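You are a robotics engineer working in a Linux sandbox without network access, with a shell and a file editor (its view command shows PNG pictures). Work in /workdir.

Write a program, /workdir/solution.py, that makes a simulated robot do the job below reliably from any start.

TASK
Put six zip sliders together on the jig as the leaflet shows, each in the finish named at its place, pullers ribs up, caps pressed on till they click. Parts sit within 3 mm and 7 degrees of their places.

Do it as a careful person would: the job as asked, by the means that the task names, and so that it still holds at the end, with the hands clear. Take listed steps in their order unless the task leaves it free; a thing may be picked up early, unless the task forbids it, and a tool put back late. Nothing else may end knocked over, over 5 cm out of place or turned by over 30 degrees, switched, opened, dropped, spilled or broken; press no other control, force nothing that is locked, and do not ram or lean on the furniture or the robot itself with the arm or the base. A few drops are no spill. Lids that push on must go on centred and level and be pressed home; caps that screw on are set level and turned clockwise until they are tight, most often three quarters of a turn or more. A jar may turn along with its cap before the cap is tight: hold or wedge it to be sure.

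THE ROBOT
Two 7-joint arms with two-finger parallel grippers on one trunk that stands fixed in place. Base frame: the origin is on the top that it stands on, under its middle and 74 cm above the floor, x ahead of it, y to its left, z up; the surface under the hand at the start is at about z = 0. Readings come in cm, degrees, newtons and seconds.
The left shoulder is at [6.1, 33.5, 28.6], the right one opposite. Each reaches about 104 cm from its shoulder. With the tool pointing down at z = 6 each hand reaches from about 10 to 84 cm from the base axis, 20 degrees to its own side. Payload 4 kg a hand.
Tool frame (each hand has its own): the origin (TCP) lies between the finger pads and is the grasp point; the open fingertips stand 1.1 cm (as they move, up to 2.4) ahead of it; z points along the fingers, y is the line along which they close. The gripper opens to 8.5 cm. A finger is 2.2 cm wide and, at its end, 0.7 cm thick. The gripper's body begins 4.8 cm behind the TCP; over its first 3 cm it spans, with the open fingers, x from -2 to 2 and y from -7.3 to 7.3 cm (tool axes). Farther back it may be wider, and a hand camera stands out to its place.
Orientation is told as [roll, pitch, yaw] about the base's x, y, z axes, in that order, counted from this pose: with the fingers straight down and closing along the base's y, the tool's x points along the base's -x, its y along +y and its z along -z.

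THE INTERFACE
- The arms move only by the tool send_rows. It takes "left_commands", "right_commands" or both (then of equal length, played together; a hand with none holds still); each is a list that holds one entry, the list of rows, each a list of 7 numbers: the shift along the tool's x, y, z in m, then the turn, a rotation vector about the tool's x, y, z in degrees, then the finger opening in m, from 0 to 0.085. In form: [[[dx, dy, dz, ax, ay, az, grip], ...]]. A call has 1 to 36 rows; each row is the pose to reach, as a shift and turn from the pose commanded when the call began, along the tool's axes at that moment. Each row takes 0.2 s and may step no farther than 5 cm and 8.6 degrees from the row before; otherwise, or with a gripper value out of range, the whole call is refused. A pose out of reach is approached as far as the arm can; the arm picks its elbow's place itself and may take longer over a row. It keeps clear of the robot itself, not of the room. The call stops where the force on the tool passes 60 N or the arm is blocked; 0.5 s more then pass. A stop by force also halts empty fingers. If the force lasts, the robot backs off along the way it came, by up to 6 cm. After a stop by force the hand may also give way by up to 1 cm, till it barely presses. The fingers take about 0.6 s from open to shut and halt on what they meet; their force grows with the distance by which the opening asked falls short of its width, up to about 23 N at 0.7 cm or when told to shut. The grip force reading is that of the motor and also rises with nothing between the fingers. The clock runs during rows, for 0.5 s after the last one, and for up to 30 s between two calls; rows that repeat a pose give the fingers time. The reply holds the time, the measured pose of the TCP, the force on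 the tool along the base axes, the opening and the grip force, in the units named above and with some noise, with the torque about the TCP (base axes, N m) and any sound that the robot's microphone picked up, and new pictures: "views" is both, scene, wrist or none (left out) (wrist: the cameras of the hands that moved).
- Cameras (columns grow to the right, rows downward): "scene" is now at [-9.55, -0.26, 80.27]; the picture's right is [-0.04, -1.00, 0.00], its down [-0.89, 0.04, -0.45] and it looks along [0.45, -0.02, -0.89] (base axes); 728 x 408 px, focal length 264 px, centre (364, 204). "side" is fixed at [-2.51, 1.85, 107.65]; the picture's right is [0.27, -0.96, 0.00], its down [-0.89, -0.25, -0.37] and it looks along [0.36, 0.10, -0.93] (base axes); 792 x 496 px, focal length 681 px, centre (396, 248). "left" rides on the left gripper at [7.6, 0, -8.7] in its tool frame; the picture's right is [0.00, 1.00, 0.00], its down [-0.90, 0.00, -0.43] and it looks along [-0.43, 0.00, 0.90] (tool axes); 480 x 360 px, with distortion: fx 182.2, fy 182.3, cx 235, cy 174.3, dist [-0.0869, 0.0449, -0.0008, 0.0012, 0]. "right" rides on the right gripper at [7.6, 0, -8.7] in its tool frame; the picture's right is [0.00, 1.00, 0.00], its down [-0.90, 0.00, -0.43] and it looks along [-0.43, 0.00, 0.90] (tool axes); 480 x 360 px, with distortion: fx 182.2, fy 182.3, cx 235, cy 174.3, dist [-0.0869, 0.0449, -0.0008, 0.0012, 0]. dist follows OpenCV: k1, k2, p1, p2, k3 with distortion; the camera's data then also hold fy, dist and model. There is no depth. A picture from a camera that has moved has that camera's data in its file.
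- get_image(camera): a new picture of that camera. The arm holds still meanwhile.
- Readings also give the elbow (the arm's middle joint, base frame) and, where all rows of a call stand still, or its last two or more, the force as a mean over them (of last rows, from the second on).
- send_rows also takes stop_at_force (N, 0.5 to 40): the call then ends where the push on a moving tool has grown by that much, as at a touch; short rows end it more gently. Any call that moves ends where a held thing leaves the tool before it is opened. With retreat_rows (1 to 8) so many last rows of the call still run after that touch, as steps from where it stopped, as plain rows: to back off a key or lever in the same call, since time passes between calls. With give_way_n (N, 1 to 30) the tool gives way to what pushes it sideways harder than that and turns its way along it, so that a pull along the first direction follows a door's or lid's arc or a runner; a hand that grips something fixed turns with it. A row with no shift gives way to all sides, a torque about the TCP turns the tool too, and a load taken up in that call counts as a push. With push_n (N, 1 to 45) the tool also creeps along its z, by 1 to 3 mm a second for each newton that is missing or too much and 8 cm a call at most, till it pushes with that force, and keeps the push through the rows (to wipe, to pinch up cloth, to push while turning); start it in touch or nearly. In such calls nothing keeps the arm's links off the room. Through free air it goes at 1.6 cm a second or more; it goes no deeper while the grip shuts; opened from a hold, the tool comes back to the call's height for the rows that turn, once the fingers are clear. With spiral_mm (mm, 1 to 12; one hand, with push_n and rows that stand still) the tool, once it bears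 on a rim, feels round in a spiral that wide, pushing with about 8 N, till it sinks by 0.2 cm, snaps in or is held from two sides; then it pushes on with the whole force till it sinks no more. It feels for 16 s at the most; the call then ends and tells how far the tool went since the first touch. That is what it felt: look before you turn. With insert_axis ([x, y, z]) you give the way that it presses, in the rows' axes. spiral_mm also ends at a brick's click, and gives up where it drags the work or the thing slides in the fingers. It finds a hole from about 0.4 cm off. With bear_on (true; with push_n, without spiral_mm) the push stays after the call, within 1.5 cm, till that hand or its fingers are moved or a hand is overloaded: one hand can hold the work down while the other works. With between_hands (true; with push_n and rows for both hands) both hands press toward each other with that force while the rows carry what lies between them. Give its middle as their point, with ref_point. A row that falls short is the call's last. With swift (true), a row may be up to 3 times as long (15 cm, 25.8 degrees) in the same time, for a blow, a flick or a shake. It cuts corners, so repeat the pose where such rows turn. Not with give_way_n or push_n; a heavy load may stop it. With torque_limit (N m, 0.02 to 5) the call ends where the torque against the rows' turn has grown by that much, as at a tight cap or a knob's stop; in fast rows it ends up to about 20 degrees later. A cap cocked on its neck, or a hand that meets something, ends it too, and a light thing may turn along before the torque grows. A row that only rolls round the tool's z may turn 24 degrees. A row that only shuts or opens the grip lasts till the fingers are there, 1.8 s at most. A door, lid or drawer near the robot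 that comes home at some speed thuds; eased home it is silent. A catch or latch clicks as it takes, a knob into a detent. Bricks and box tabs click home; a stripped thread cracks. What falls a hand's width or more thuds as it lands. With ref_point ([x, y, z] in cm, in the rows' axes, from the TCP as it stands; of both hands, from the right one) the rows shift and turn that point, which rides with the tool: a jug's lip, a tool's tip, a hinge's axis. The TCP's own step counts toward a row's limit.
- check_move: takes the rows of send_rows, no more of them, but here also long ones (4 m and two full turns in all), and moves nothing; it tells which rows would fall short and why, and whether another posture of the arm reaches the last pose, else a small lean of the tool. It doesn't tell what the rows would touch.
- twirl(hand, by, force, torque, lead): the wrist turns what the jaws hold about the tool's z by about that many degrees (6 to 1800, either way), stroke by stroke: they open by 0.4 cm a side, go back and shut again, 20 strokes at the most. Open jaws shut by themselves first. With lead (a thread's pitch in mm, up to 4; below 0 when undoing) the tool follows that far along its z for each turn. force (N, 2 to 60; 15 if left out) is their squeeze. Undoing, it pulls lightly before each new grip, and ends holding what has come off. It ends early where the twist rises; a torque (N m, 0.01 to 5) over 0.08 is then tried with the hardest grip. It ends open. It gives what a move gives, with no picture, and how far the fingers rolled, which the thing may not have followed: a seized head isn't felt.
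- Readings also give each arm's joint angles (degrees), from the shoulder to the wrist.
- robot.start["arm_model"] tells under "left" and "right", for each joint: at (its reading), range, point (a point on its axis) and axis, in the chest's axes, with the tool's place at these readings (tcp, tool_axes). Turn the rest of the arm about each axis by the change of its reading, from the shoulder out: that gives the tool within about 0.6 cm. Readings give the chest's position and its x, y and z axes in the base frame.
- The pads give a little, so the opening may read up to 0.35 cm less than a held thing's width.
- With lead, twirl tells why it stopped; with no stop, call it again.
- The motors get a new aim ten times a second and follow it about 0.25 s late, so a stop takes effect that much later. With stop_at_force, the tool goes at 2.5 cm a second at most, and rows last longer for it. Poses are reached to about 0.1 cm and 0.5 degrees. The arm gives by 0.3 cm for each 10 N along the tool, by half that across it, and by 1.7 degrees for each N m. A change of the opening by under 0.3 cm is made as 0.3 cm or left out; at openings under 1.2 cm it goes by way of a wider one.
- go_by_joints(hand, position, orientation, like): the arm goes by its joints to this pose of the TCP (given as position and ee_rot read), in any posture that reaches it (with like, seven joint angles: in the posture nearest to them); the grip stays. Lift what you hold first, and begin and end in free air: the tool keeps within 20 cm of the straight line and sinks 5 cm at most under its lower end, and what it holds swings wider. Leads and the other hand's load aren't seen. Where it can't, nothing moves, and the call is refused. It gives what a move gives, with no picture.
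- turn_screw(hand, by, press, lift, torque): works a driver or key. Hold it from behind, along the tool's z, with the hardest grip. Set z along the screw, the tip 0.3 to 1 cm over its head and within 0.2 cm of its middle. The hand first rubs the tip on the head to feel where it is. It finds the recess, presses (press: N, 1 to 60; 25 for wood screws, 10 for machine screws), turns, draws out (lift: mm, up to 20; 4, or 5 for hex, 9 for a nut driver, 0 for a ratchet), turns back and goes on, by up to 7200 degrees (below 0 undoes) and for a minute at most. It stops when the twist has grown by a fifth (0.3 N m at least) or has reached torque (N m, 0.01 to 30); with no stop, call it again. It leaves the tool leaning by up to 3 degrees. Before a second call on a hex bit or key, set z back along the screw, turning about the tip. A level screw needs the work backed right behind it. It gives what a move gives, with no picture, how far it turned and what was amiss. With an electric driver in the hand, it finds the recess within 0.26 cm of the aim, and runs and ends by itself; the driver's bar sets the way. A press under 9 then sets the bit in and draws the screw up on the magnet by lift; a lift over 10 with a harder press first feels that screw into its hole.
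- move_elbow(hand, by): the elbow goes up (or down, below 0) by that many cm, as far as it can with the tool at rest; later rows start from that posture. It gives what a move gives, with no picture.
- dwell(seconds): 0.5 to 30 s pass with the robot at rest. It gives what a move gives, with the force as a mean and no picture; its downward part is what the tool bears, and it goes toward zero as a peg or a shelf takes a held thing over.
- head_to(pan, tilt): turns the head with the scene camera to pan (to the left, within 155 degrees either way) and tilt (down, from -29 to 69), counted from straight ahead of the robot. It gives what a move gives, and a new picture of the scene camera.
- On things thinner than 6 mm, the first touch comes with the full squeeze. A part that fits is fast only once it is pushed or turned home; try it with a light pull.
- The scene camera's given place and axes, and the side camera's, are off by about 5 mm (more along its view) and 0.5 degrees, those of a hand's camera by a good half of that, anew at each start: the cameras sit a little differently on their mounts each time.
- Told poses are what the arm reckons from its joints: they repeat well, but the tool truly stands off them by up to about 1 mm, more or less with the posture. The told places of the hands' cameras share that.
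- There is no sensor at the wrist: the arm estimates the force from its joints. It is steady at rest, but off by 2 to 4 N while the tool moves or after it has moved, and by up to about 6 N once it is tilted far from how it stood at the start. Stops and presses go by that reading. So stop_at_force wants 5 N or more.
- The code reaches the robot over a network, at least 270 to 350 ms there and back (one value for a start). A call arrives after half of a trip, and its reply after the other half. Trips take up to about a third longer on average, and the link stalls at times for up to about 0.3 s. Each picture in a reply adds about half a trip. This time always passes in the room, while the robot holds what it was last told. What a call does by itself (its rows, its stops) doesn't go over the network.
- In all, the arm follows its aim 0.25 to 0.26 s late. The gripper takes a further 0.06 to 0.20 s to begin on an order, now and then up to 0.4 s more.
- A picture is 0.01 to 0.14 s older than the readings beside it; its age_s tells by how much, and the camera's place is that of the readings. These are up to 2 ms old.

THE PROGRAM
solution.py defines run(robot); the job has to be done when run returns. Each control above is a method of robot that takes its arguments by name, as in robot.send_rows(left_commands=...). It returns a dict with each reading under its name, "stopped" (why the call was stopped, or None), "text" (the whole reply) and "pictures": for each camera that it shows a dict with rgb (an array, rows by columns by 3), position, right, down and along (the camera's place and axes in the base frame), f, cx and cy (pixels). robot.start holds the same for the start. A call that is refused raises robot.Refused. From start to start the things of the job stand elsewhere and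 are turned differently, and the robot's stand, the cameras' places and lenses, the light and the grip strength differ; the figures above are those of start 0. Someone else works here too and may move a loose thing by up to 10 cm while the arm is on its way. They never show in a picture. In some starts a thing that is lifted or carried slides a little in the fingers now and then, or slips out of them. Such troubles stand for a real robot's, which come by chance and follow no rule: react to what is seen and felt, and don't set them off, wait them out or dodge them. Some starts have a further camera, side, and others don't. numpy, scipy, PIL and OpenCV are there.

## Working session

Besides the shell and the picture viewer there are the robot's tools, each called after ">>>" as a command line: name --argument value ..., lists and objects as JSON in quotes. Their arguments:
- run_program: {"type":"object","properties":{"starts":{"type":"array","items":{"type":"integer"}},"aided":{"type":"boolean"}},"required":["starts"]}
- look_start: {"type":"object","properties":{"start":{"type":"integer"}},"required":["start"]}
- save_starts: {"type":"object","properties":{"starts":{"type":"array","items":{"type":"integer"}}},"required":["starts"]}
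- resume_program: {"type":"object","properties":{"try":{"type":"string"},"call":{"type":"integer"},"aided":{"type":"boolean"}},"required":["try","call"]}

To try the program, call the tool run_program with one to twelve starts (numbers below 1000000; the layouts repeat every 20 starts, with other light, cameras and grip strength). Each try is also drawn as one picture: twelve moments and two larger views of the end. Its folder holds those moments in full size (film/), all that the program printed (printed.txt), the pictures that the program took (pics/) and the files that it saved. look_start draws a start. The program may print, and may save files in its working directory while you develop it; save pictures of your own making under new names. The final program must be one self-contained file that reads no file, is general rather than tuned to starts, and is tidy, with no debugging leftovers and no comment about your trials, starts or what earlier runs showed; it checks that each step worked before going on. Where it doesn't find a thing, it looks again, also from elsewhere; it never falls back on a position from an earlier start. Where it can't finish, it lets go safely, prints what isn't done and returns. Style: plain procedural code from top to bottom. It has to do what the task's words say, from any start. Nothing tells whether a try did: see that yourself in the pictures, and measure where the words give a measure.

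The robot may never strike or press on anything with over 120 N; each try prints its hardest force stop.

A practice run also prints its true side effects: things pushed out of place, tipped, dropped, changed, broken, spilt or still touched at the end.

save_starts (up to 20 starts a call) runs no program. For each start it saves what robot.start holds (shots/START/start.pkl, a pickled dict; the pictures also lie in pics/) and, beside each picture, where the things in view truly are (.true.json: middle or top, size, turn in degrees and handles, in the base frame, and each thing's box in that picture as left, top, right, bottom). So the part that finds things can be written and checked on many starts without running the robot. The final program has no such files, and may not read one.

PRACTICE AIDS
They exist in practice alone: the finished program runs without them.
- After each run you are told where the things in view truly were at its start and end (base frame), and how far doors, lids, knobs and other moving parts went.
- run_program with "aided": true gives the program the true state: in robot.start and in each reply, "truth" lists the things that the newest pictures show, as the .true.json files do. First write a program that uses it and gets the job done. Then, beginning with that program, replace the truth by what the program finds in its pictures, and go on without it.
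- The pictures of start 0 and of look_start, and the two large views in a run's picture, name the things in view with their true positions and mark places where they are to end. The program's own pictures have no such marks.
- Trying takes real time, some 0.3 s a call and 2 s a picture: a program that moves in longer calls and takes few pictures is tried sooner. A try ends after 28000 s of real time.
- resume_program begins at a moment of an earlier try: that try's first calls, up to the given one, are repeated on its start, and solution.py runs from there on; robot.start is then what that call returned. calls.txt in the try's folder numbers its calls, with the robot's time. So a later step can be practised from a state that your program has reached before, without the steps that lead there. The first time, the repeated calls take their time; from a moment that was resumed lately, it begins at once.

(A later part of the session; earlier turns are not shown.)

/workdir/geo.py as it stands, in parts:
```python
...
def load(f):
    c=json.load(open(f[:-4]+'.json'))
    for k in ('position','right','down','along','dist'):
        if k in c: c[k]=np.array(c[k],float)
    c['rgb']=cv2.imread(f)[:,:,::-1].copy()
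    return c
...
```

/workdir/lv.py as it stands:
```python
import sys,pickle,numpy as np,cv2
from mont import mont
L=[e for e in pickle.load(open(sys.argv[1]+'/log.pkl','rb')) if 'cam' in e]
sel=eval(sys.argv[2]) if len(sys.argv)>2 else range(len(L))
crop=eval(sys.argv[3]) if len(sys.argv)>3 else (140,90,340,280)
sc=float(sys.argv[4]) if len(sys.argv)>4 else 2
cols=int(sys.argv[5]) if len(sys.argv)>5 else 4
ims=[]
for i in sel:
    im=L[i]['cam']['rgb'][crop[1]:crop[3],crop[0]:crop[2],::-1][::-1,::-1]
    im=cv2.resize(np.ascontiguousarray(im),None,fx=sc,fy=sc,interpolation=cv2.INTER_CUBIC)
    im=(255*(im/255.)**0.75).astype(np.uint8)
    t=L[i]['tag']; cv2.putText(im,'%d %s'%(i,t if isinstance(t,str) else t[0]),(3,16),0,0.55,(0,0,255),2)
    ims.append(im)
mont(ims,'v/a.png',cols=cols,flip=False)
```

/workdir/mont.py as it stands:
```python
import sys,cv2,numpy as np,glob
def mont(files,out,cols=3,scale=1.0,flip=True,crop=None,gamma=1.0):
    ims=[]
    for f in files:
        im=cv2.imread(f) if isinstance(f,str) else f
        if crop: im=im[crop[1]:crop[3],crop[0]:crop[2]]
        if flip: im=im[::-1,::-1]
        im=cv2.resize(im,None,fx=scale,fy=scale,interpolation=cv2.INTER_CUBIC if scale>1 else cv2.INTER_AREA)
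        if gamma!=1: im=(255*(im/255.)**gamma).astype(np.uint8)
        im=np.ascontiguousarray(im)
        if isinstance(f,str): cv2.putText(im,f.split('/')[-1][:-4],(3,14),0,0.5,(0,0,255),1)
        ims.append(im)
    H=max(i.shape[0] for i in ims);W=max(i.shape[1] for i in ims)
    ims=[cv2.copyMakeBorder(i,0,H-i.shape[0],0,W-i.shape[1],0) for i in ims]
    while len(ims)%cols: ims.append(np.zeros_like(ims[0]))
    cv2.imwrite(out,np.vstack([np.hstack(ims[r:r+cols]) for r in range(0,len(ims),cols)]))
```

```bash
cd /workdir; grep -v "holder\|check\|examine.*None\|lined" runs/021_start50/printed.txt | cut -c1-200 | sed -n '7,$p' | head -100
```

```text
  examine p14 [31.5, 26.8] gold body [30.51, 26.13, 0.78] y33 t0 flat s6.9 tr1.9 [0.61, 0.65, 0.58] [1.3, -0.3] T[g [-0.01, 0.07, 0.02] y33 t0]
  examine p17 [22.3, 23.0] gold body [20.9, 22.89, 0.77] y21 t0 flat s6.6 tr1.8 [0.53, 0.55, 0.67] [1.1, -0.3] T[g [-0.0, 0.01, 0.03] y21 t0]
  examine p20 [42.9, 20.4] black body [43.14, 19.55, 1.68] y-61 t0 flat s5.2 tr2.2 [0.72, 0.5, 0.51] [-0.0, -1.1] T[b [-0.04, -0.05, 0.02] y-61 t0]
  examine p23 [49.7, 20.0] silver body [49.02, 18.46, 1.68] y-131 t0 flat s8.3 tr2.3 [0.72, 0.77, 0.71] [-0.0, 0.2] T[s [-0.02, -0.06, 0.02] y-131 t0]
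  examine p26 [31.1, 18.2] black body [31.63, 17.31, 1.68] y-46 t0 flat s6.1 tr2.6 [0.65, 0.7, 0.66] [-0.0, -1.0] T[b [-0.03, -0.01, 0.02] y-46 t0]
  examine p29 [35.3, 12.4] silver body [34.41, 11.34, 1.66] y47 t0 flat s8.1 tr2.2 [0.66, 0.74, 0.69] [-0.0, 0.2] T[s [-0.01, -0.04, 0.04] y48 t0]
  examine p32 [42.7, 1.4] silver puller [44.53, 1.66, 1.91] y2 t0 flat s11.9 tr2.3 [0.8, 0.65, 0.72] [-0.0, 0.5] T[s [-0.03, -0.06, -0.01] y2 t0]
  examine p35 [42.9, -3.8] gold puller [44.55, -3.81, 1.91] y-3 t0 flat s9.9 tr1.9 [0.72, 0.61, 0.54] [1.3, -0.1] T[g [-0.05, 0.01, -0.01] y-3 t0]
  examine p38 [46.7, -9.0] black puller [44.64, -8.82, 1.93] y1 t0 flat s3.6 tr1.1 [0.49, 0.4, 0.47] [-0.0, -0.7] T[b [-0.14, 0.02, -0.03] y1 t0]
  examine p41 [46.7, -14.2] gold puller [44.56, -14.11, 1.92] y-1 t0 flat s10.0 tr1.9 [0.71, 0.7, 0.66] [1.1, -0.0] T[g [-0.06, 0.01, -0.02] y-1 t0]
  examine p44 [46.9, -19.0] silver puller [44.57, -19.11, 1.9] y3 t0 flat s11.2 tr2.1 [0.76, 0.77, 0.76] [-0.0, 0.4] T[s [-0.07, 0.01, -0.0] y3 t0]
  examine p47 [46.7, -25.0] black puller [44.55, -24.54, 1.92] y-2 t0 flat s2.6 tr0.8 [0.38, 0.36, 0.41] [-0.0, -1.0] T[b [-0.05, -0.06, -0.02] y-2 t0]
  examine p50 [25.5, -31.2] silver cap [26.11, -31.39, 1.3] y-15 t0 flat s2.6 tr1.6 [0.52, 0.58, 0.37] [0.1, 0.3] 
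  examine p53 [35.1, -33.8] black cap [34.51, -34.06, 1.3] y10 t0 flat s2.9 tr2.7 [0.58, 0.6, 0.71] [0.1, -1.0] T[b [-0.01, -0.04, -0.0] y11 t0]
  examine p56 [42.5, -33.8] gold cap [42.03, -34.05, 1.3] y-173 t0 flat s3.0 tr1.8 [0.51, 0.63, 0.57] [1.5, -0.4] T[g [-0.03, -0.05, -0.0] y7 t0]
  examine p62 [32.5, -37.4] silver cap [32.41, -38.26, 1.29] y94 t0 flat s4.5 tr2.3 [0.58, 0.72, 0.43] [0.1, 0.3] T[s [-0.01, -0.04, 0.01] y-85 t0]
  examine p65 [22.1, -37.6] black cap [21.5, -37.98, 1.3] y19 t0 flat s2.3 tr2.2 [0.65, 0.51, 0.59] [0.1, -1.0] T[b [0.0, -0.02, 0.0] y19 t0]
  examine p68 [42.1, -37.8] gold cap [41.41, -38.38, 1.3] y23 t0 flat s2.1 tr1.3 [0.39, 0.48, 0.5] [1.5, -0.4] 
  !! call 132 right [18.93, -45.02, 8.11] aim [14.1, -50.4, 8.1] None ['right hand out of reach, approached as far as the arm can: row 10 (row 10: joint 1, 7 at its end (1 is at the shoulder);']
  !! call 134 right [19.61, -45.96, 8.25] aim [23.5, -52.1, 8.1] None ['right hand out of reach, approached as far as the arm can: row 2 (row 2: joint 1, 7 at its end (1 is at the shoulder); s']
  examine p113 [36.1, -16.0] silver cap [35.95, -14.44, 3.72] y90 t49 LEAN s1.1 tr0.6 [0.47, 0.41, 0.36] [0.0, 0.2] 
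  examine p116 [36.1, -4.6] silver cap [35.97, -3.23, 3.73] y89 t48 LEAN s1.0 tr0.6 [0.52, 0.36, 0.41] [-0.0, 0.3] 
jig [32.9, -11.38, 1.9] ['g', 'b', 's', 'b', 's', 'g'] t 584.4 missing set() 18
PLAN t584 c152 0 gold body [30.51, 26.13, 0.78] y33 t0 left w1.7 o3.3 cost 6.9 lean 0 stop [27.32, 2.62, 2.74] y-0 t0
  shut c157 [31.77, 27.01, 2.58] F [-0.4, -0.3, 0.2] w 1.77 
  set down c160 [28.93, 2.52, 4.57] F [0.8, -0.2, 0.8] w 1.77 
  again p123 [27.4, 2.5] gold body [27.37, 2.55, 2.68] y1 t0 flat s7.3 tr2.0 [0.64, 0.59, 0.6] [1.5, -0.5] T[g [-0.07, -0.05, 0.02] y0 t0]
PLAN t621 c165 0 gold body [27.37, 2.55, 2.68] y1 t0 left w1.7 o3.3 cost 0.3 lean 0 FIT
  shut c169 [28.91, 2.57, 4.45] F [-0.8, -0.3, 2.9] w 1.71 
  slid short 0.02 c171 [32.61, 2.53, 4.45] F [-5.8, 0.2, 4.9] w 1.71 
  seat p127 body [-0.07, -0.0, -0.0] [0.0, -0.0, 0.2] s7.3 [0.6, 0.59, 0.68] T[g [-0.02, -0.07, -0.0] y0 t0]
PLAN t648 c177 0 gold puller [44.55, -3.81, 1.91] y-3 t0 left w1.7 o3.3 cost 8.8 lean 15 FIT
  shut c181 [44.41, -3.78, 4.38] F [0.0, 0.3, 1.1] w 1.68 
  in hand p129 [-0.04, 0.01, -0.0] [0.0, -1.5, 0.1] s4.8 [0.69] T[g [-0.0, -0.03, 0.1] y0 t0]
  laid c186 [33.5, 2.56, 5.59] F [0.2, 0.3, -1.7] w 1.68 
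  seat p132 puller [0.0, 0.05, -0.02] [-0.3, 1.7, 0.2] s11.2 [0.7, 0.66, 0.66] T[g [-0.05, -0.02, 0.08] y0 t0]
  seat p132 body [-0.06, 0.02, -0.0] [0.0, -0.0, 0.7] s4.0 [0.49, 0.48, 0.68] T[g [-0.06, -0.09, -0.0] y0 t0]
PLAN t680 c191 0 gold cap [41.41, -38.38, 1.3] y23 t0 right w0.9 o2.5 cost 0.2 lean 0 FIT
  seat p135 body [-0.02, -0.05, -0.0] [-0.0, -0.0, -0.9] s4.1 [0.61, 0.54, 0.53] T[g [-0.01, -0.05, -0.0] y0 t0]
  seat p135 puller [-0.02, -0.01, 0.01] [-0.0, 1.8, -0.5] s10.8 [0.68, 0.63, 0.63] T[g [-0.03, 0.03, 0.05] y0 t0]
  again p139 [41.4, -38.4] None
lost gold cap [41.4, -38.4, 1.3]
  examine p145 [33.5, -40.0] gold cap [33.41, -39.52, 1.32] y82 t90 LEAN s4.4 tr1.6 [0.49, 0.45, 0.5] [1.3, -0.3] T[g [-0.01, 0.02, 0.08] y84 t90]
PLAN t726 c205 0 gold cap [42.03, -34.05, 1.3] y-173 t0 right w0.9 o2.5 cost 1.9 lean 0 FIT
  again p149 [42.0, -34.1] None
lost gold cap [42.0, -34.1, 1.3]
  examine p161 [32.7, -35.6] black cap [32.63, -35.24, 1.31] y16 t0 flat s2.2 tr2.0 [0.47, 0.55, 0.57] [0.1, -0.9] T[b [-0.03, -0.06, -0.01] y17 t0]
  examine p170 [36.5, -27.4] silver cap [35.97, -25.58, 3.7] y90 t49 LEAN s1.2 tr0.7 [0.49, 0.36, 0.48] [0.1, 0.2] 
  !! call 276 right [44.37, -59.98, 7.57] aim [43.5, -62.4, 7.6] None ['right hand out of reach, approached as far as the arm can: row 4 (row 4: joint 1 at its end (1 is at the shoulder); shor']
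  !! call 278 right [48.36, -60.1, 7.58] aim [52.1, -60.4, 7.6] None ['right hand out of reach, approached as far as the arm can: row 3 (row 3: joint 1 at its end (1 is at the shoulder); shor']
  !! call 312 right [44.42, -59.89, 7.57] aim [43.5, -62.4, 7.6] None ['right hand out of reach, approached as far as the arm can: row 4 (row 4: joint 1 at its end (1 is at the shoulder); shor']
  !! call 314 right [48.49, -59.96, 7.67] aim [52.1, -60.4, 7.6] None ['right hand out of reach, approached as far as the arm can: row 3 (row 3: joint 1 at its end (1 is at the shoulder); shor']
  examine p247 [47.9, -44.6] silver cap [49.54, -43.41, 0.54] y90 t2 LEAN s1.2 tr0.7 [0.76, 0.42, 0.3] [0.5, -0.0] 
  !! call 329 right [46.68, -60.15, 7.66] aim [45.8, -61.3, 7.6] None ['right hand out of reach, approached as far as the arm can: row 4 (row 4: joint 1 at its end (1 is at the shoulder); shor']
  !! call 331 right [47.48, -60.21, 7.62] aim [54.5, -62.4, 7.6] None ['right hand out of reach, approached as far as the arm can: row 2 (row 2: joint 1 at its end (1 is at the shoulder); shor']
  examine p274 [36.5, -27.4] silver cap [35.97, -25.59, 3.69] y90 t49 LEAN s1.1 tr0.7 [0.47, 0.37, 0.43] [0.1, 0.3] 
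PLAN t1322 c362 0 gold cap [33.41, -39.52, 1.32] y82 t90 right w2.1 o3.7 cost 37.9 lean 0 stop [27.31, -2.98, 3.28] y180 t60
  !! call 366 right [34.27, -39.66, 3.99] aim [34.3, -39.6, 3.4] stopped in row 3 (right hand): the force on the tool changed by as muc []
  again p287 [33.4, -39.5] gold cap [33.42, -39.54, 1.34] y81 t90 LEAN s5.0 tr2.1 [0.55, 0.57, 0.51] [1.4, -0.3] T[g [-0.02, -0.06, 0.06] y83 t90]
PLAN t1352 c372 0 gold cap [33.42, -39.54, 1.34] y81 t90 right w2.1 o3.7 cost 37.6 lean 0 stop [27.31, -2.98, 3.28] y180 t60
  !! call 375 right [34.36, -39.8, 4.02] aim [34.3, -39.7, 3.4] stopped in row 3 (right hand): the force on the tool changed by as muc []
  again p291 [33.4, -39.5] gold cap [33.41, -39.53, 1.33] y82 t90 LEAN s5.3 tr2.3 [0.54, 0.61, 0.55] [1.4, -0.3] T[g [-0.01, -0.07, 0.07] y83 t90]
PLAN t1376 c381 0 gold cap [33.41, -39.53, 1.33] y82 t90 right w2.1 o3.7 cost 37.9 lean 0 stop [27.31, -2.98, 3.28] y180 t60
  !! call 384 right [34.27, -39.78, 4.02] aim [34.3, -39.7, 3.4] stopped in row 3 (right hand): the force on the tool changed by as muc []
  again p295 [33.4, -39.5] gold cap [33.43, -39.55, 1.33] y81 t90 LEAN s4.8 tr2.0 [0.58, 0.56, 0.43] [1.4, -0.3] T[g [-0.03, -0.05, 0.07] y83 t90]
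PLAN t1399 c390 0 gold cap [33.43, -39.55, 1.33] y81 t90 right w2.1 o3.7 cost 37.9 lean 0 stop [27.31, -2.98, 3.28] y180 t60
  !! call 393 right [34.41, -39.7, 4.02] aim [34.3, -39.7, 3.4] stopped in row 3 (right hand): the force on the tool changed by as muc []
  again p299 [33.4, -39.5] gold cap [33.39, -39.54, 1.33] y82 t90 LEAN s5.0 tr2.1 [0.57, 0.58, 0.48] [1.4, -0.4] T[g [0.01, -0.06, 0.07] y83 t90]
PLAN t1423 c399 0 gold cap [33.39, -39.54, 1.33] y82 t90 right w2.1 o3.7 cost 37.9 lean 0 stop [27.31, -2.98, 3.28] y180 t60
lost gold cap [33.4, -39.5, 1.3]
  examine p305 [33.5, -40.4] gold cap [33.44, -39.54, 1.33] y82 t90 LEAN s4.8 tr2.3 [0.55, 0.62, 0.55] [1.2, -0.1] T[g [-0.04, -0.06, 0.07] y83 t90]
  examine p305 [33.4, -39.5] gold cap [33.44, -39.54, 1.33] y82 t90 LEAN s4.8 tr2.3 [0.55, 0.62, 0.55] [1.2, -0.1] T[g [-0.04, -0.06, 0.07] y83 t90]
  examine p305 [33.4, -42.3] gold cap [33.74, -41.85, 1.3] y25 t0 flat s2.8 tr1.7 [0.51, 0.57, 0.47] [1.5, -0.3] T[g [-0.34, 2.25, 0.1] y83 t90]
  examine p322 [33.5, -40.4] gold cap [33.42, -39.54, 1.34] y82 t90 LEAN s5.0 tr1.6 [0.52, 0.54, 0.36] [1.3, -0.3] T[g [-0.02, -0.06, 0.06] y83 t90]
  !! call 428 right [50.73, -59.77, 7.58] aim [51.0, -60.5, 7.6] None ['right hand out of reach, approached as far as the arm can: row 4 (row 4: joint 1 at its end (1 is at the shoulder); shor']
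  examine p328 [42.3, -19.4] black cap [42.62, -18.19, 1.84] y1 t34 LEAN s0.7 tr0.6 [0.52, 0.22, 0.34] [0.4, -0.5] 
  examine p331 [33.5, -40.4] gold cap [33.44, -39.54, 1.34] y82 t90 LEAN s4.4 tr1.6 [0.5, 0.55, 0.36] [1.3, -0.3] T[g [-0.04, -0.06, 0.06] y83 t90]
  !! call 481 right [18.77, -45.16, 8.2] aim [14.1, -50.4, 8.1] None ['right hand out of reach, approached as far as the arm can: row 10 (row 10: joint 1, 7 at its end (1 is at the shoulder);']
  !! call 483 right [19.47, -45.92, 8.29] aim [23.5, -52.1, 8.1] None ['right hand out of reach, approached as far as the arm can: row 2 (row 2: joint 1, 7 at its end (1 is at the shoulder); s']
  !! call 492 right [55.75, -46.83, 9.4] aim [63.1, -45.5, 7.6] stopped in row 4 (right hand): the force on the tool passed its limit  []
PLAN t1840 c503 0 gold cap [33.74, -41.85, 1.3] y25 t0 right w0.9 o2.5 cost 0.2 lean 0 FIT
  !! call 506 right [33.78, -41.92, 4.21] aim [33.7, -41.8, 3.5] stopped in row 3 (right hand): the force on the tool changed by as muc []
  again p386 [33.7, -41.8] gold cap [33.76, -41.84, 1.3] y25 t0 flat s2.7 tr1.6 [0.43, 0.63, 0.46] [1.3, -0.3] T[g [-0.46, 2.24, 0.1] y83 t90]
PLAN t1862 c511 0 gold cap [33.76, -41.84, 1.3] y25 t0 right w0.9 o2.5 cost 0.3 lean 0 FIT
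  !! call 514 right [33.83, -41.87, 4.21] aim [33.8, -41.8, 3.5] stopped in row 3 (right hand): the force on the tool changed by as muc []
  again p390 [33.8, -41.8] gold cap [33.76, -41.85, 1.3] y26 t0 flat s2.5 tr1.5 [0.41, 0.64, 0.45] [1.4, -0.3] T[g [-0.46, 2.25, 0.1] y-111 t90]
PLAN t1882 c519 0 gold cap [33.76, -41.85, 1.3] y26 t0 right w0.9 o2.5 cost 6.5 lean 0 stop [27.32, 2.62, 2.35] y-0 t0
  !! call 522 right [33.82, -41.92, 4.18] aim [33.8, -41.9, 3.5] stopped in row 3 (right hand): the force on the tool changed by as muc []
  again p394 [33.8, -41.9] gold cap [33.77, -41.84, 1.3] y24 t0 flat s2.6 tr1.6 [0.4, 0.64, 0.53] [1.4, -0.4] T[g [-0.47, 2.24, 0.1] y83 t90]
PLAN t1901 c527 0 gold cap [33.77, -41.84, 1.3] y24 t0 right w0.9 o2.5 cost 0.2 lean 0 FIT
  !! call 530 right [33.83, -41.89, 4.22] aim [33.8, -41.8, 3.5] stopped in row 3 (right hand): the force on the tool changed by as muc []
  again p398 [33.8, -41.8] gold cap [33.75, -41.83, 1.3] y25 t0 flat s2.8 tr1.7 [0.42, 0.64, 0.52] [1.4, -0.4] T[g [-0.45, 2.23, 0.1] y83 t90]
PLAN t1920 c535 0 gold cap [33.75, -41.83, 1.3] y25 t0 right w0.9 o2.5 cost 0.3 lean 0 FIT
lost gold cap [33.8, -41.8, 1.3]
  examine p404 [33.5, -40.4] gold cap [33.33, -39.57, 1.35] y81 t90 LEAN s5.0 tr2.0 [0.51, 0.57, 0.49] [1.3, -0.3] T[g [-0.03, -0.03, 0.05] y83 t90]
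  examine p404 [33.8, -41.8] gold cap [33.77, -41.83, 1.3] y24 t0 flat s2.4 tr1.5 [0.54, 0.61, 0.41] [1.4, -0.4] T[g [-0.47, 2.23, 0.1] y83 t90]
  examine p404 [33.8, -39.0] gold cap [33.33, -39.57, 1.35] y81 t90 LEAN s5.0 tr2.0 [0.52, 0.57, 0.49] [1.3, -0.3] T[g [-0.03, -0.03, 0.05] y83 t90]
  examine p404 [31.8, -39.8] gold cap [33.33, -39.57, 1.35] y81 t90 LEAN s5.0 tr2.0 [0.52, 0.57, 0.49] [1.3, -0.3] T[g [-0.03, -0.03, 0.05] y83 t90]
  examine p421 [33.5, -40.4] gold cap [33.3, -39.58, 1.33] y81 t90 LEAN s5.0 tr1.8 [0.52, 0.55, 0.42] [1.4, -0.3] T[g [0.0, -0.02, 0.07] y83 t90]
  examine p427 [33.5, -40.4] gold cap [33.33, -39.58, 1.33] y81 t90 LEAN s4.5 tr1.6 [0.53, 0.51, 0.39] [1.3, -0.3] T[g [-0.03, -0.02, 0.07] y83 t90]
```

```bash
cd /workdir; grep "call 492" runs/021_start50/printed.txt; grep -n "call 388" runs/021_start48/printed.txt; sed -n '490,494p' runs/021_start50/calls.txt | cut -c1-250; python lv.py runs/021_start50 "[56,68,136,139,145,146,149,161,284,287,383,386]" "(120,120,360,320)" 1.7 4
```

```text
  !! call 492 right [55.75, -46.83, 9.4] aim [63.1, -45.5, 7.6] stopped in row 4 (right hand): the force on the tool passed its limit  []
174:  !! call 388 right [24.45, -36.37, 8.72] aim [23.7, -37.6, 8.1] stopped in row 20 (right hand): the arm was blocked (upper arm on some ['the right upper arm leant on something, up to 51 N']
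490 1792.5 s send_rows
491 1797.5 s send_rows
492 1799.7 s send_rows
493 1801.3 s send_rows
494 1803.8 s send_rows
```

View /workdir/v/a.png

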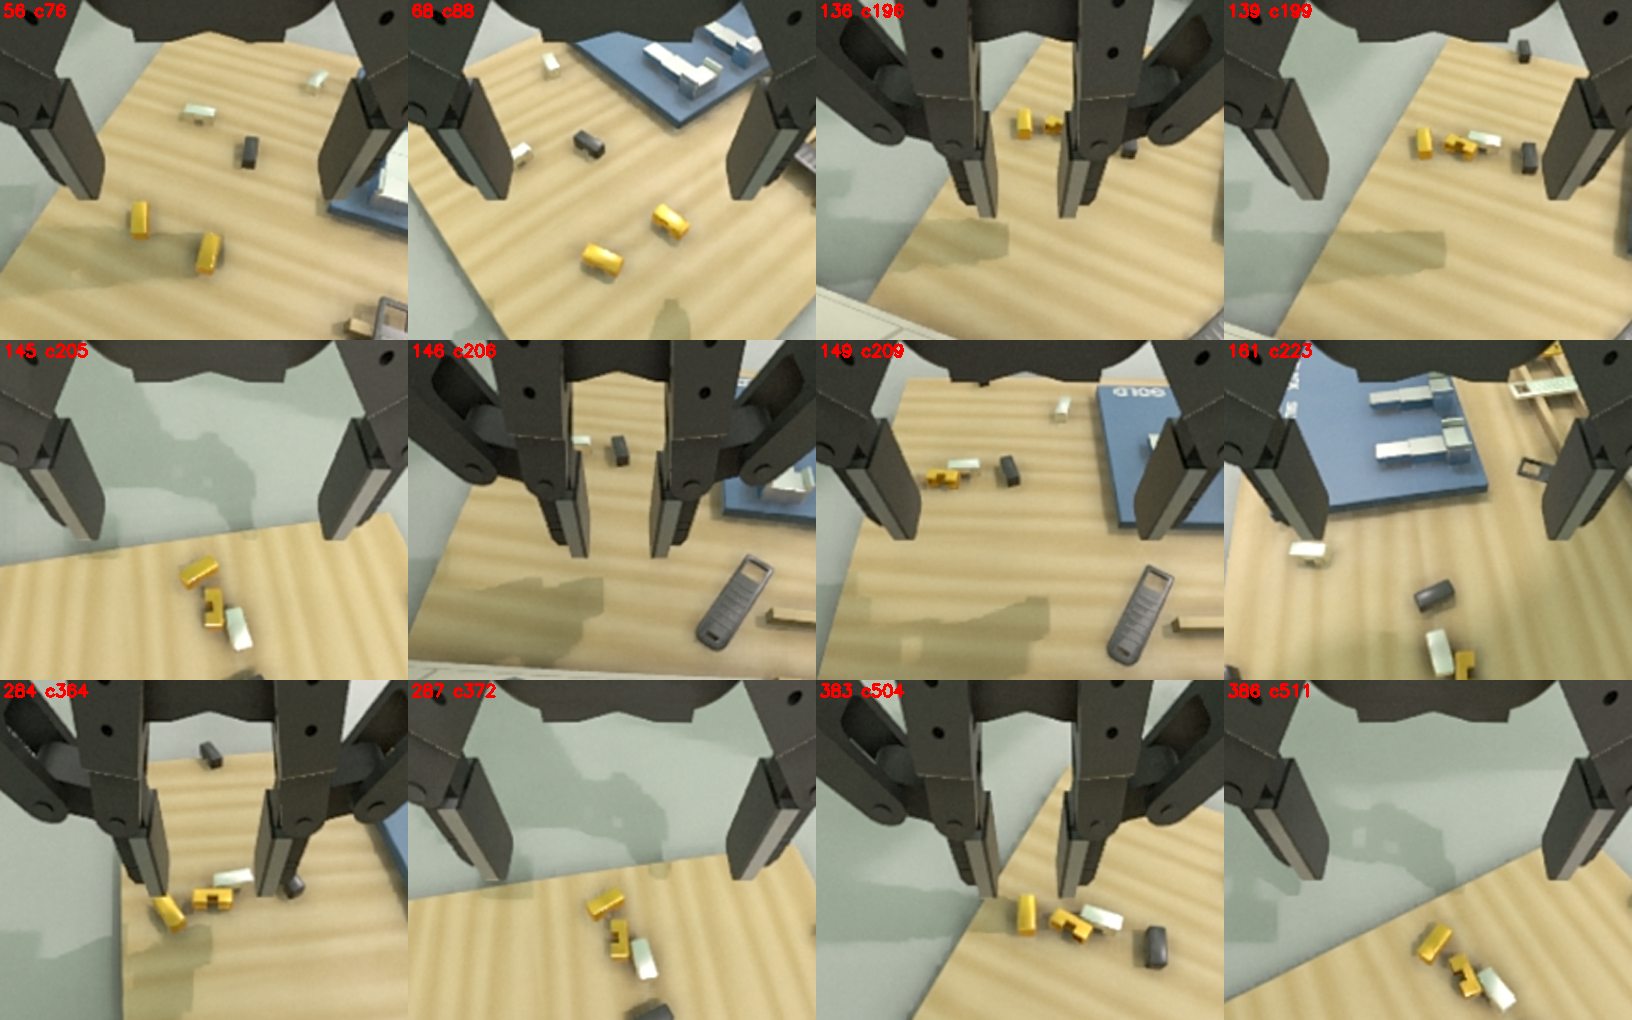

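View /workdir/runs/021_start50/film.png

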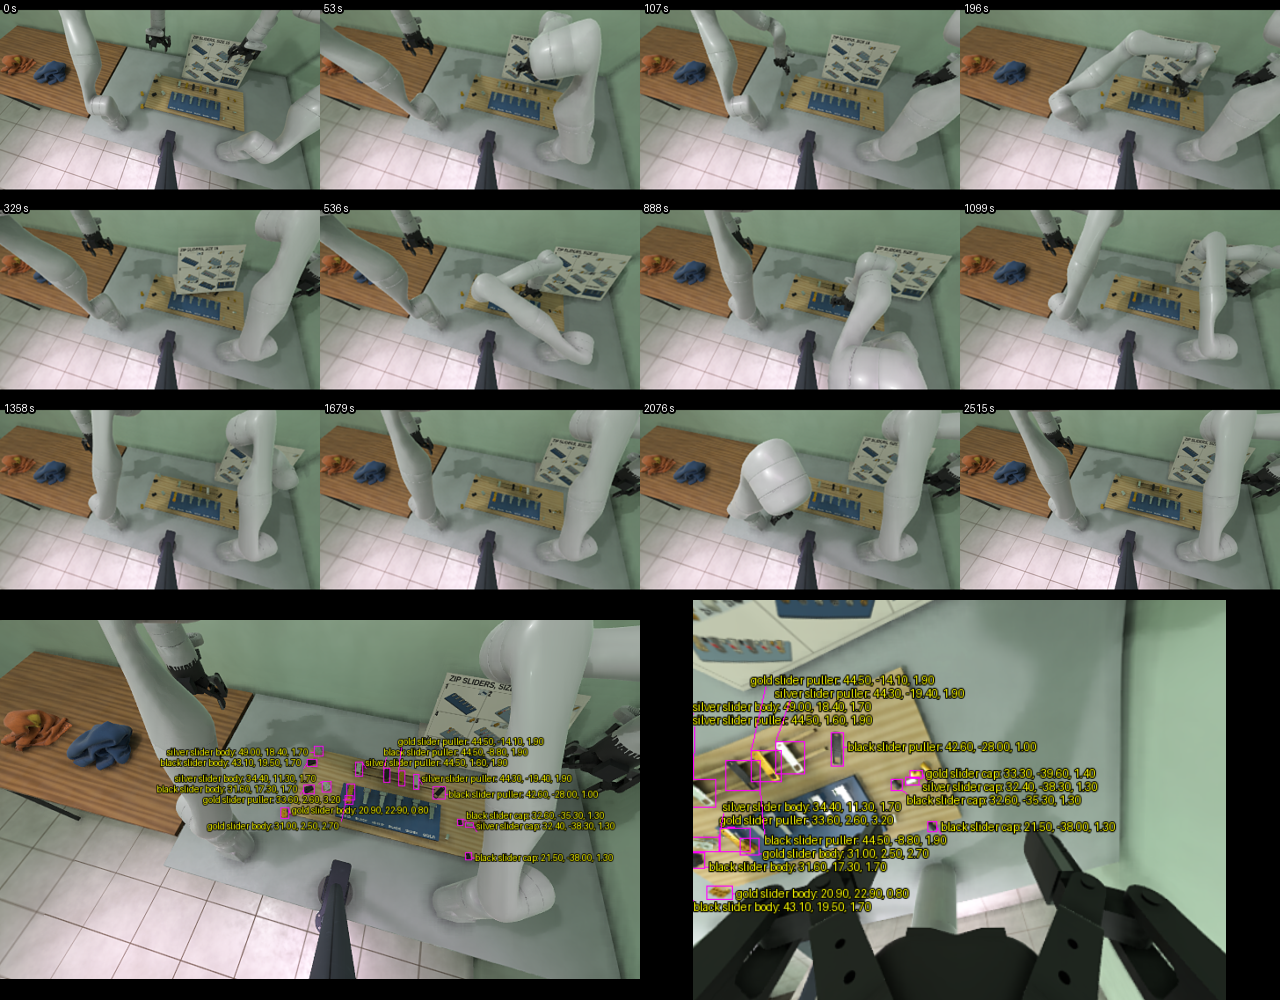

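```bash
cd /workdir; ls runs/021_start50/film; python - <<'E'
import cv2,glob
from mont import mont
f=sorted(glob.glob('runs/021_start50/film/*'))
ims=[cv2.imread(x) for x in f[3:9]]
print(ims[0].shape)
mont(ims,'v/a.png',cols=2,flip=False)
E
grep -n "examine\|!!" runs/021_start50/printed.txt | sed -n '18,50p' | cut -c1-130; sed -n '88,152p' runs/021_start50/calls.txt | awk '{printf "%s:%s ",$1,$2}'
```

```text
00_0s.png
01_53s.png
02_107s.png
03_196s.png
04_329s.png
05_536s.png
06_888s.png
07_1099s.png
08_1358s.png
09_1679s.png
10_2076s.png
11_2515s.png
(400, 640, 3)
24:  examine p62 [32.5, -37.4] silver cap [32.41, -38.26, 1.29] y94 t0 flat s4.5 tr2.3 [0.58, 0.72, 0.43] [0.1, 0.3] T[s [-0.01, -
25:  examine p65 [22.1, -37.6] black cap [21.5, -37.98, 1.3] y19 t0 flat s2.3 tr2.2 [0.65, 0.51, 0.59] [0.1, -1.0] T[b [0.0, -0.02
26:  examine p68 [42.1, -37.8] gold cap [41.41, -38.38, 1.3] y23 t0 flat s2.1 tr1.3 [0.39, 0.48, 0.5] [1.5, -0.4] 
27:  examine p71 [56.9, -38.0] None
28:  examine p74 [56.9, -38.0] None
29:  examine p74 [56.9, -35.8] None
30:  examine p77 [46.7, -25.0] None
31:  examine p77 [42.9, -24.6] None
32:  examine p80 [31.5, 26.8] None
33:  examine p83 [20.7, 22.0] None
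34:  examine p86 [32.5, 16.4] None
35:  examine p89 [43.5, 18.4] None
36:  examine p92 [49.7, -44.0] None
37:  examine p95 [36.7, 5.4] None
38:  examine p98 [36.5, -27.6] None
39:  examine p101 [24.7, 6.0] None
40:  examine p104 [36.5, -29.6] None
41:  !! call 132 right [18.93, -45.02, 8.11] aim [14.1, -50.4, 8.1] None ['right hand out of reach, approached as far as the arm c
42:  !! call 134 right [19.61, -45.96, 8.25] aim [23.5, -52.1, 8.1] None ['right hand out of reach, approached as far as the arm c
43:  examine p107 [21.9, -43.8] None
44:  examine p110 [36.1, -10.2] None
45:  examine p113 [36.1, -16.0] silver cap [35.95, -14.44, 3.72] y90 t49 LEAN s1.1 tr0.6 [0.47, 0.41, 0.36] [0.0, 0.2] 
46:  examine p116 [36.1, -4.6] silver cap [35.97, -3.23, 3.73] y89 t48 LEAN s1.0 tr0.6 [0.52, 0.36, 0.41] [-0.0, 0.3] 
47:  examine p119 [36.1, -21.6] None
77:  examine p145 [33.5, -40.0] gold cap [33.41, -39.52, 1.32] y82 t90 LEAN s4.4 tr1.6 [0.49, 0.45, 0.5] [1.3, -0.3] T[g [-0.01, 0
82:  examine p155 [44.9, -29.4] None
83:  examine p158 [41.1, -26.8] None
84:  examine p161 [32.7, -35.6] black cap [32.63, -35.24, 1.31] y16 t0 flat s2.2 tr2.0 [0.47, 0.55, 0.57] [0.1, -0.9] T[b [-0.03, 
85:  examine p164 [47.1, -26.6] None
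86:  examine p167 [49.5, -32.0] None
87:  examine p167 [49.3, -35.0] None
88:  examine p167 [51.7, -35.8] None
89:  examine p170 [36.5, -27.4] silver cap [35.97, -25.58, 3.7] y90 t49 LEAN s1.2 tr0.7 [0.49, 0.36, 0.48] [0.1, 0.2] 
88:292.1 89:300.7 90:302.0 91:304.6 92:308.6 93:312.8 94:315.2 95:319.3 96:328.8 97:333.6 98:336.3 99:338.9 100:356.1 101:358.8 102:361.2 103:367.9 104:370.5 105:372.9 106:381.7 107:384.4 108:386.8 109:392.5 110:395.1 111:397.6 112:404.5 113:407.6 114:410.2 115:412.6 116:420.2 117:423.8 118:426.4 119:428.9 120:437.7 121:442.4 122:445.0 123:447.5 124:457.2 125:461.2 126:463.9 127:466.3 128:474.2 129:478.8 130:481.4 131:483.9 132:491.8 133:493.4 134:494.9 135:496.5 136:498.7 137:507.4 138:511.7 139:514.3 140:516.8 141:527.0 142:530.6 143:533.3 144:535.7 145:550.5 146:554.5 147:557.1 148:559.6 149:575.9 150:579.3 151:582.0 152:584.4 
```

View /workdir/v/a.png

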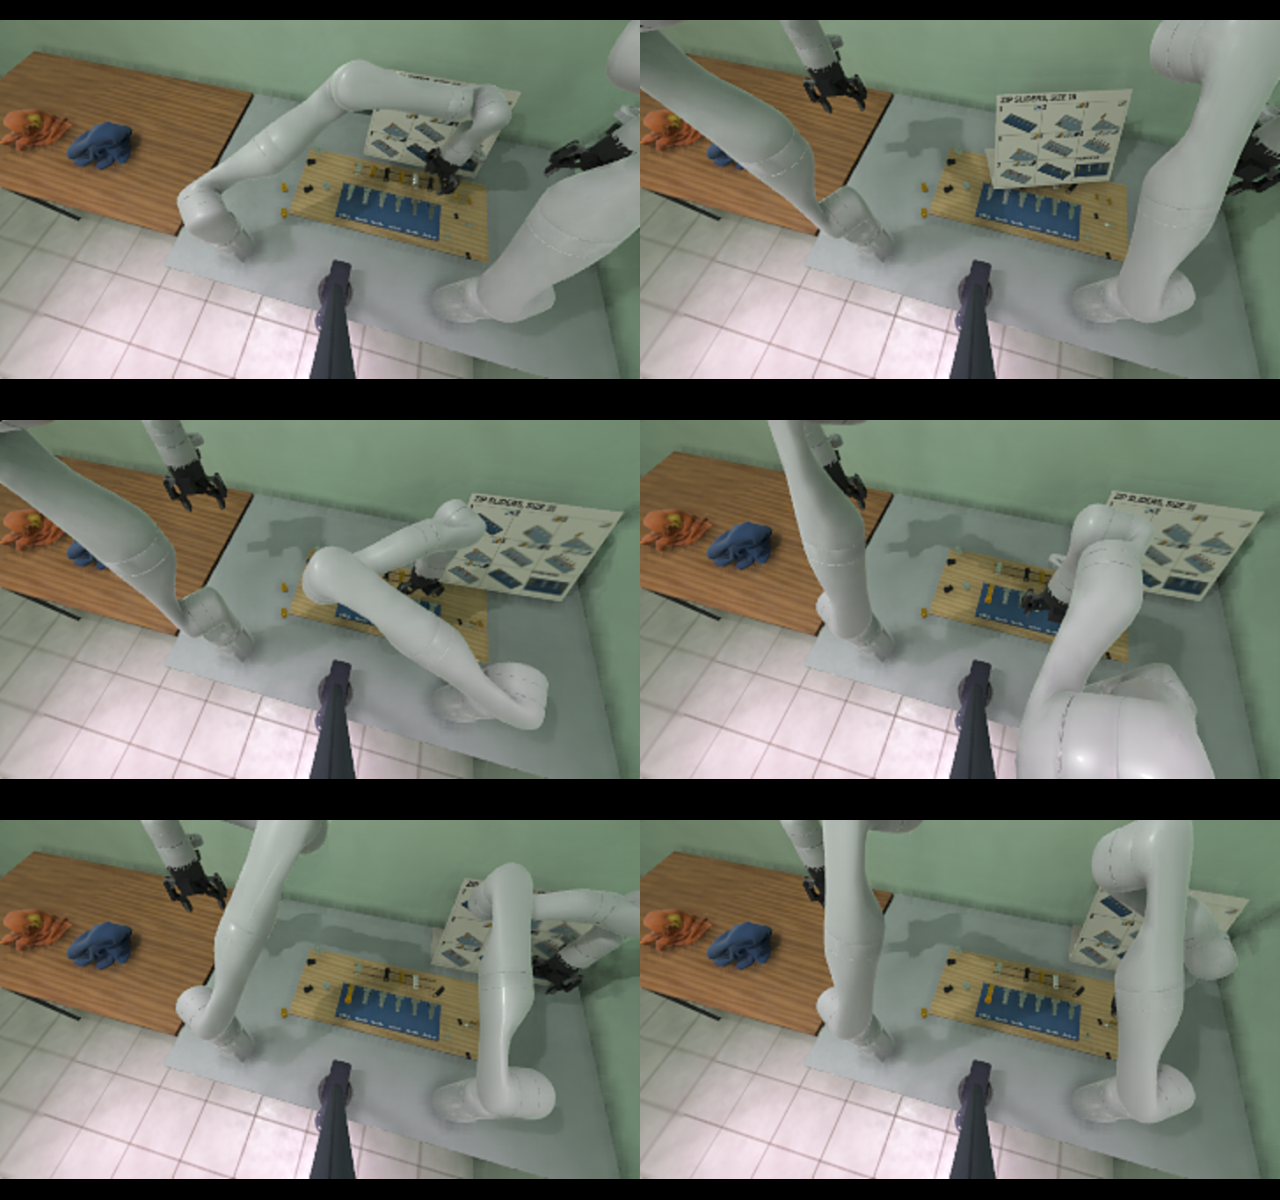

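```bash
cd /workdir; python - <<'E'
import pickle,numpy as np
np.set_printoptions(precision=3,suppress=True)
for s in (0,5,10):
    S=pickle.load(open(f'shots/{s}/start.pkl','rb'))
    for h in ('left','right'):
        a=S['arm_model'][h]
        if s==0:
            for k,v in a.items(): print(h,k,np.array(v))
        else: print(s,h,a['at'],a['range'],a['point'][:2],a['tcp'])
    print(S['chest position'])
E
grep "call 262\|call 282" runs/021_start45/printed.txt; ls runs/021_start45 runs/021_start45/pics | head -20; cat runs/021_start45/pics/$(ls runs/021_start45/pics | grep json | head -1) | head -c 600
```

```text
left at [   8.96   32.09   45.78   80.62  -23.     76.86 -142.39]
left range [[-175.  175.]
 [-126.  126.]
 [-175.  175.]
 [   2.  145.]
 [-175.  175.]
 [-117.  117.]
 [-175.  175.]]
left point [[  6.    33.   -12.83]
 [  6.08  33.53   0.  ]
 [ 17.22  32.42  17.83]
 [ 28.57  30.18  35.41]
 [ 44.97  42.06  30.43]
 [ 53.15  48.34  28.02]
 [ 53.16  48.33  11.27]]
left axis [[ 0.     0.    -1.   ]
 [ 0.156  0.988  0.   ]
 [ 0.525 -0.083  0.847]
 [-0.491  0.783  0.381]
 [ 0.771  0.594 -0.228]
 [-0.61   0.792  0.   ]
 [-0.     0.    -1.   ]]
left slides [False False False False False False False]
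left tcp [53.15 48.33 -2.93]
left tool_axes [[-1.  0.  0.]
 [ 0.  1.  0.]
 [-0.  0. -1.]]
right at [ 45.33  18.99   0.21  76.77  -0.09  84.23 134.86]
right range [[-175.  175.]
 [-126.  126.]
 [-175.  175.]
 [   2.  145.]
 [-175.  175.]
 [-117.  117.]
 [-175.  175.]]
right point [[  6.   -33.   -12.83]
 [  6.38 -33.38   0.  ]
 [ 11.65 -28.96  19.9 ]
 [ 16.01 -23.64  39.79]
 [ 30.19  -8.49  37.7 ]
 [ 37.61  -1.01  36.63]
 [ 37.6   -0.99  19.89]]
right axis [[ 0.     0.     1.   ]
 [-0.711  0.703  0.   ]
 [-0.229 -0.231 -0.946]
 [-0.709  0.706 -0.001]
 [-0.702 -0.705  0.1  ]
 [-0.709  0.706  0.   ]
 [ 0.    -0.     1.   ]]
right slides [False False False False False False False]
right tcp [37.6  -0.99  5.68]
right tool_axes [[-1.  0.  0.]
 [ 0.  1.  0.]
 [-0.  0. -1.]]
[-0.01, 0.01, 28.56]
5 left [-2.27, 11.87, 35.52, 93.82, -7.09, 76.53, -141.22] [[-175.0, 175.0], [-126.0, 126.0], [-175.0, 175.0], [2.0, 145.0], [-175.0, 175.0], [-117.0, 117.0], [-175.0, 175.0]] [[6.0, 33.0, -12.83], [5.98, 33.54, 0.0]] [39.23, 52.66, 2.77]
5 right [47.94, 21.94, 1.01, 78.41, -0.38, 79.57, 133.11] [[-175.0, 175.0], [-126.0, 126.0], [-175.0, 175.0], [2.0, 145.0], [-175.0, 175.0], [-117.0, 117.0], [-175.0, 175.0]] [[6.0, -33.0, -12.83], [6.4, -33.36, 0.0]] [37.59, 1.4, 2.42]
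[0.0, 0.01, 28.57]
10 left [12.25, 25.07, -27.69, 87.64, 12.07, 70.28, 138.23] [[-175.0, 175.0], [-126.0, 126.0], [-175.0, 175.0], [2.0, 145.0], [-175.0, 175.0], [-117.0, 117.0], [-175.0, 175.0]] [[6.0, 33.0, -12.83], [6.11, 33.53, 0.0]] [44.94, 9.63, -3.19]
10 right [120.06, -31.12, 73.47, 100.31, 29.74, 89.48, 130.53] [[-175.0, 175.0], [-126.0, 126.0], [-175.0, 175.0], [2.0, 145.0], [-175.0, 175.0], [-117.0, 117.0], [-175.0, 175.0]] [[6.0, -33.0, -12.83], [6.47, -32.73, 0.0]] [37.51, -26.6, 5.44]
[0.01, -0.0, 28.6]
  !! call 262 left [39.68, 4.71, 5.54] aim [23.7, -4.0, 5.7] None ['left hand out of reach, approached as far as the arm can: row 1 (row 1: joint 1 at its end (1 is at the shoulder); short']
  !! call 282 left [16.65, 10.67, 8.28] aim [12.5, 9.5, 8.5] None ['left hand out of reach, approached as far as the arm can: row 5 (row 5: joint 1 at its end (1 is at the shoulder); short']
runs/021_start45:
calls.txt
film
film.png
log.pkl
pics
printed.txt
solution.py

runs/021_start45/pics:
000_left.json
000_left.png
000_right.json
000_right.png
000_scene.json
000_scene.png
000_side.json
000_side.png
010_left.json
010_left.png
{"position": [43.71, 54.34, 38.3], "right": [-0.001, 1.0, 0.0011], "down": [0.9024, 0.0005, 0.4309], "along": [0.4309, 0.0015, -0.9024], "f": 182.2, "cx": 235.0, "cy": 174.3, "fy": 182.3, "dist": [-0.0869, 0.0449, -0.0008, 0.0012, 0], "model": "radial", "age_s": 0.015}
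```

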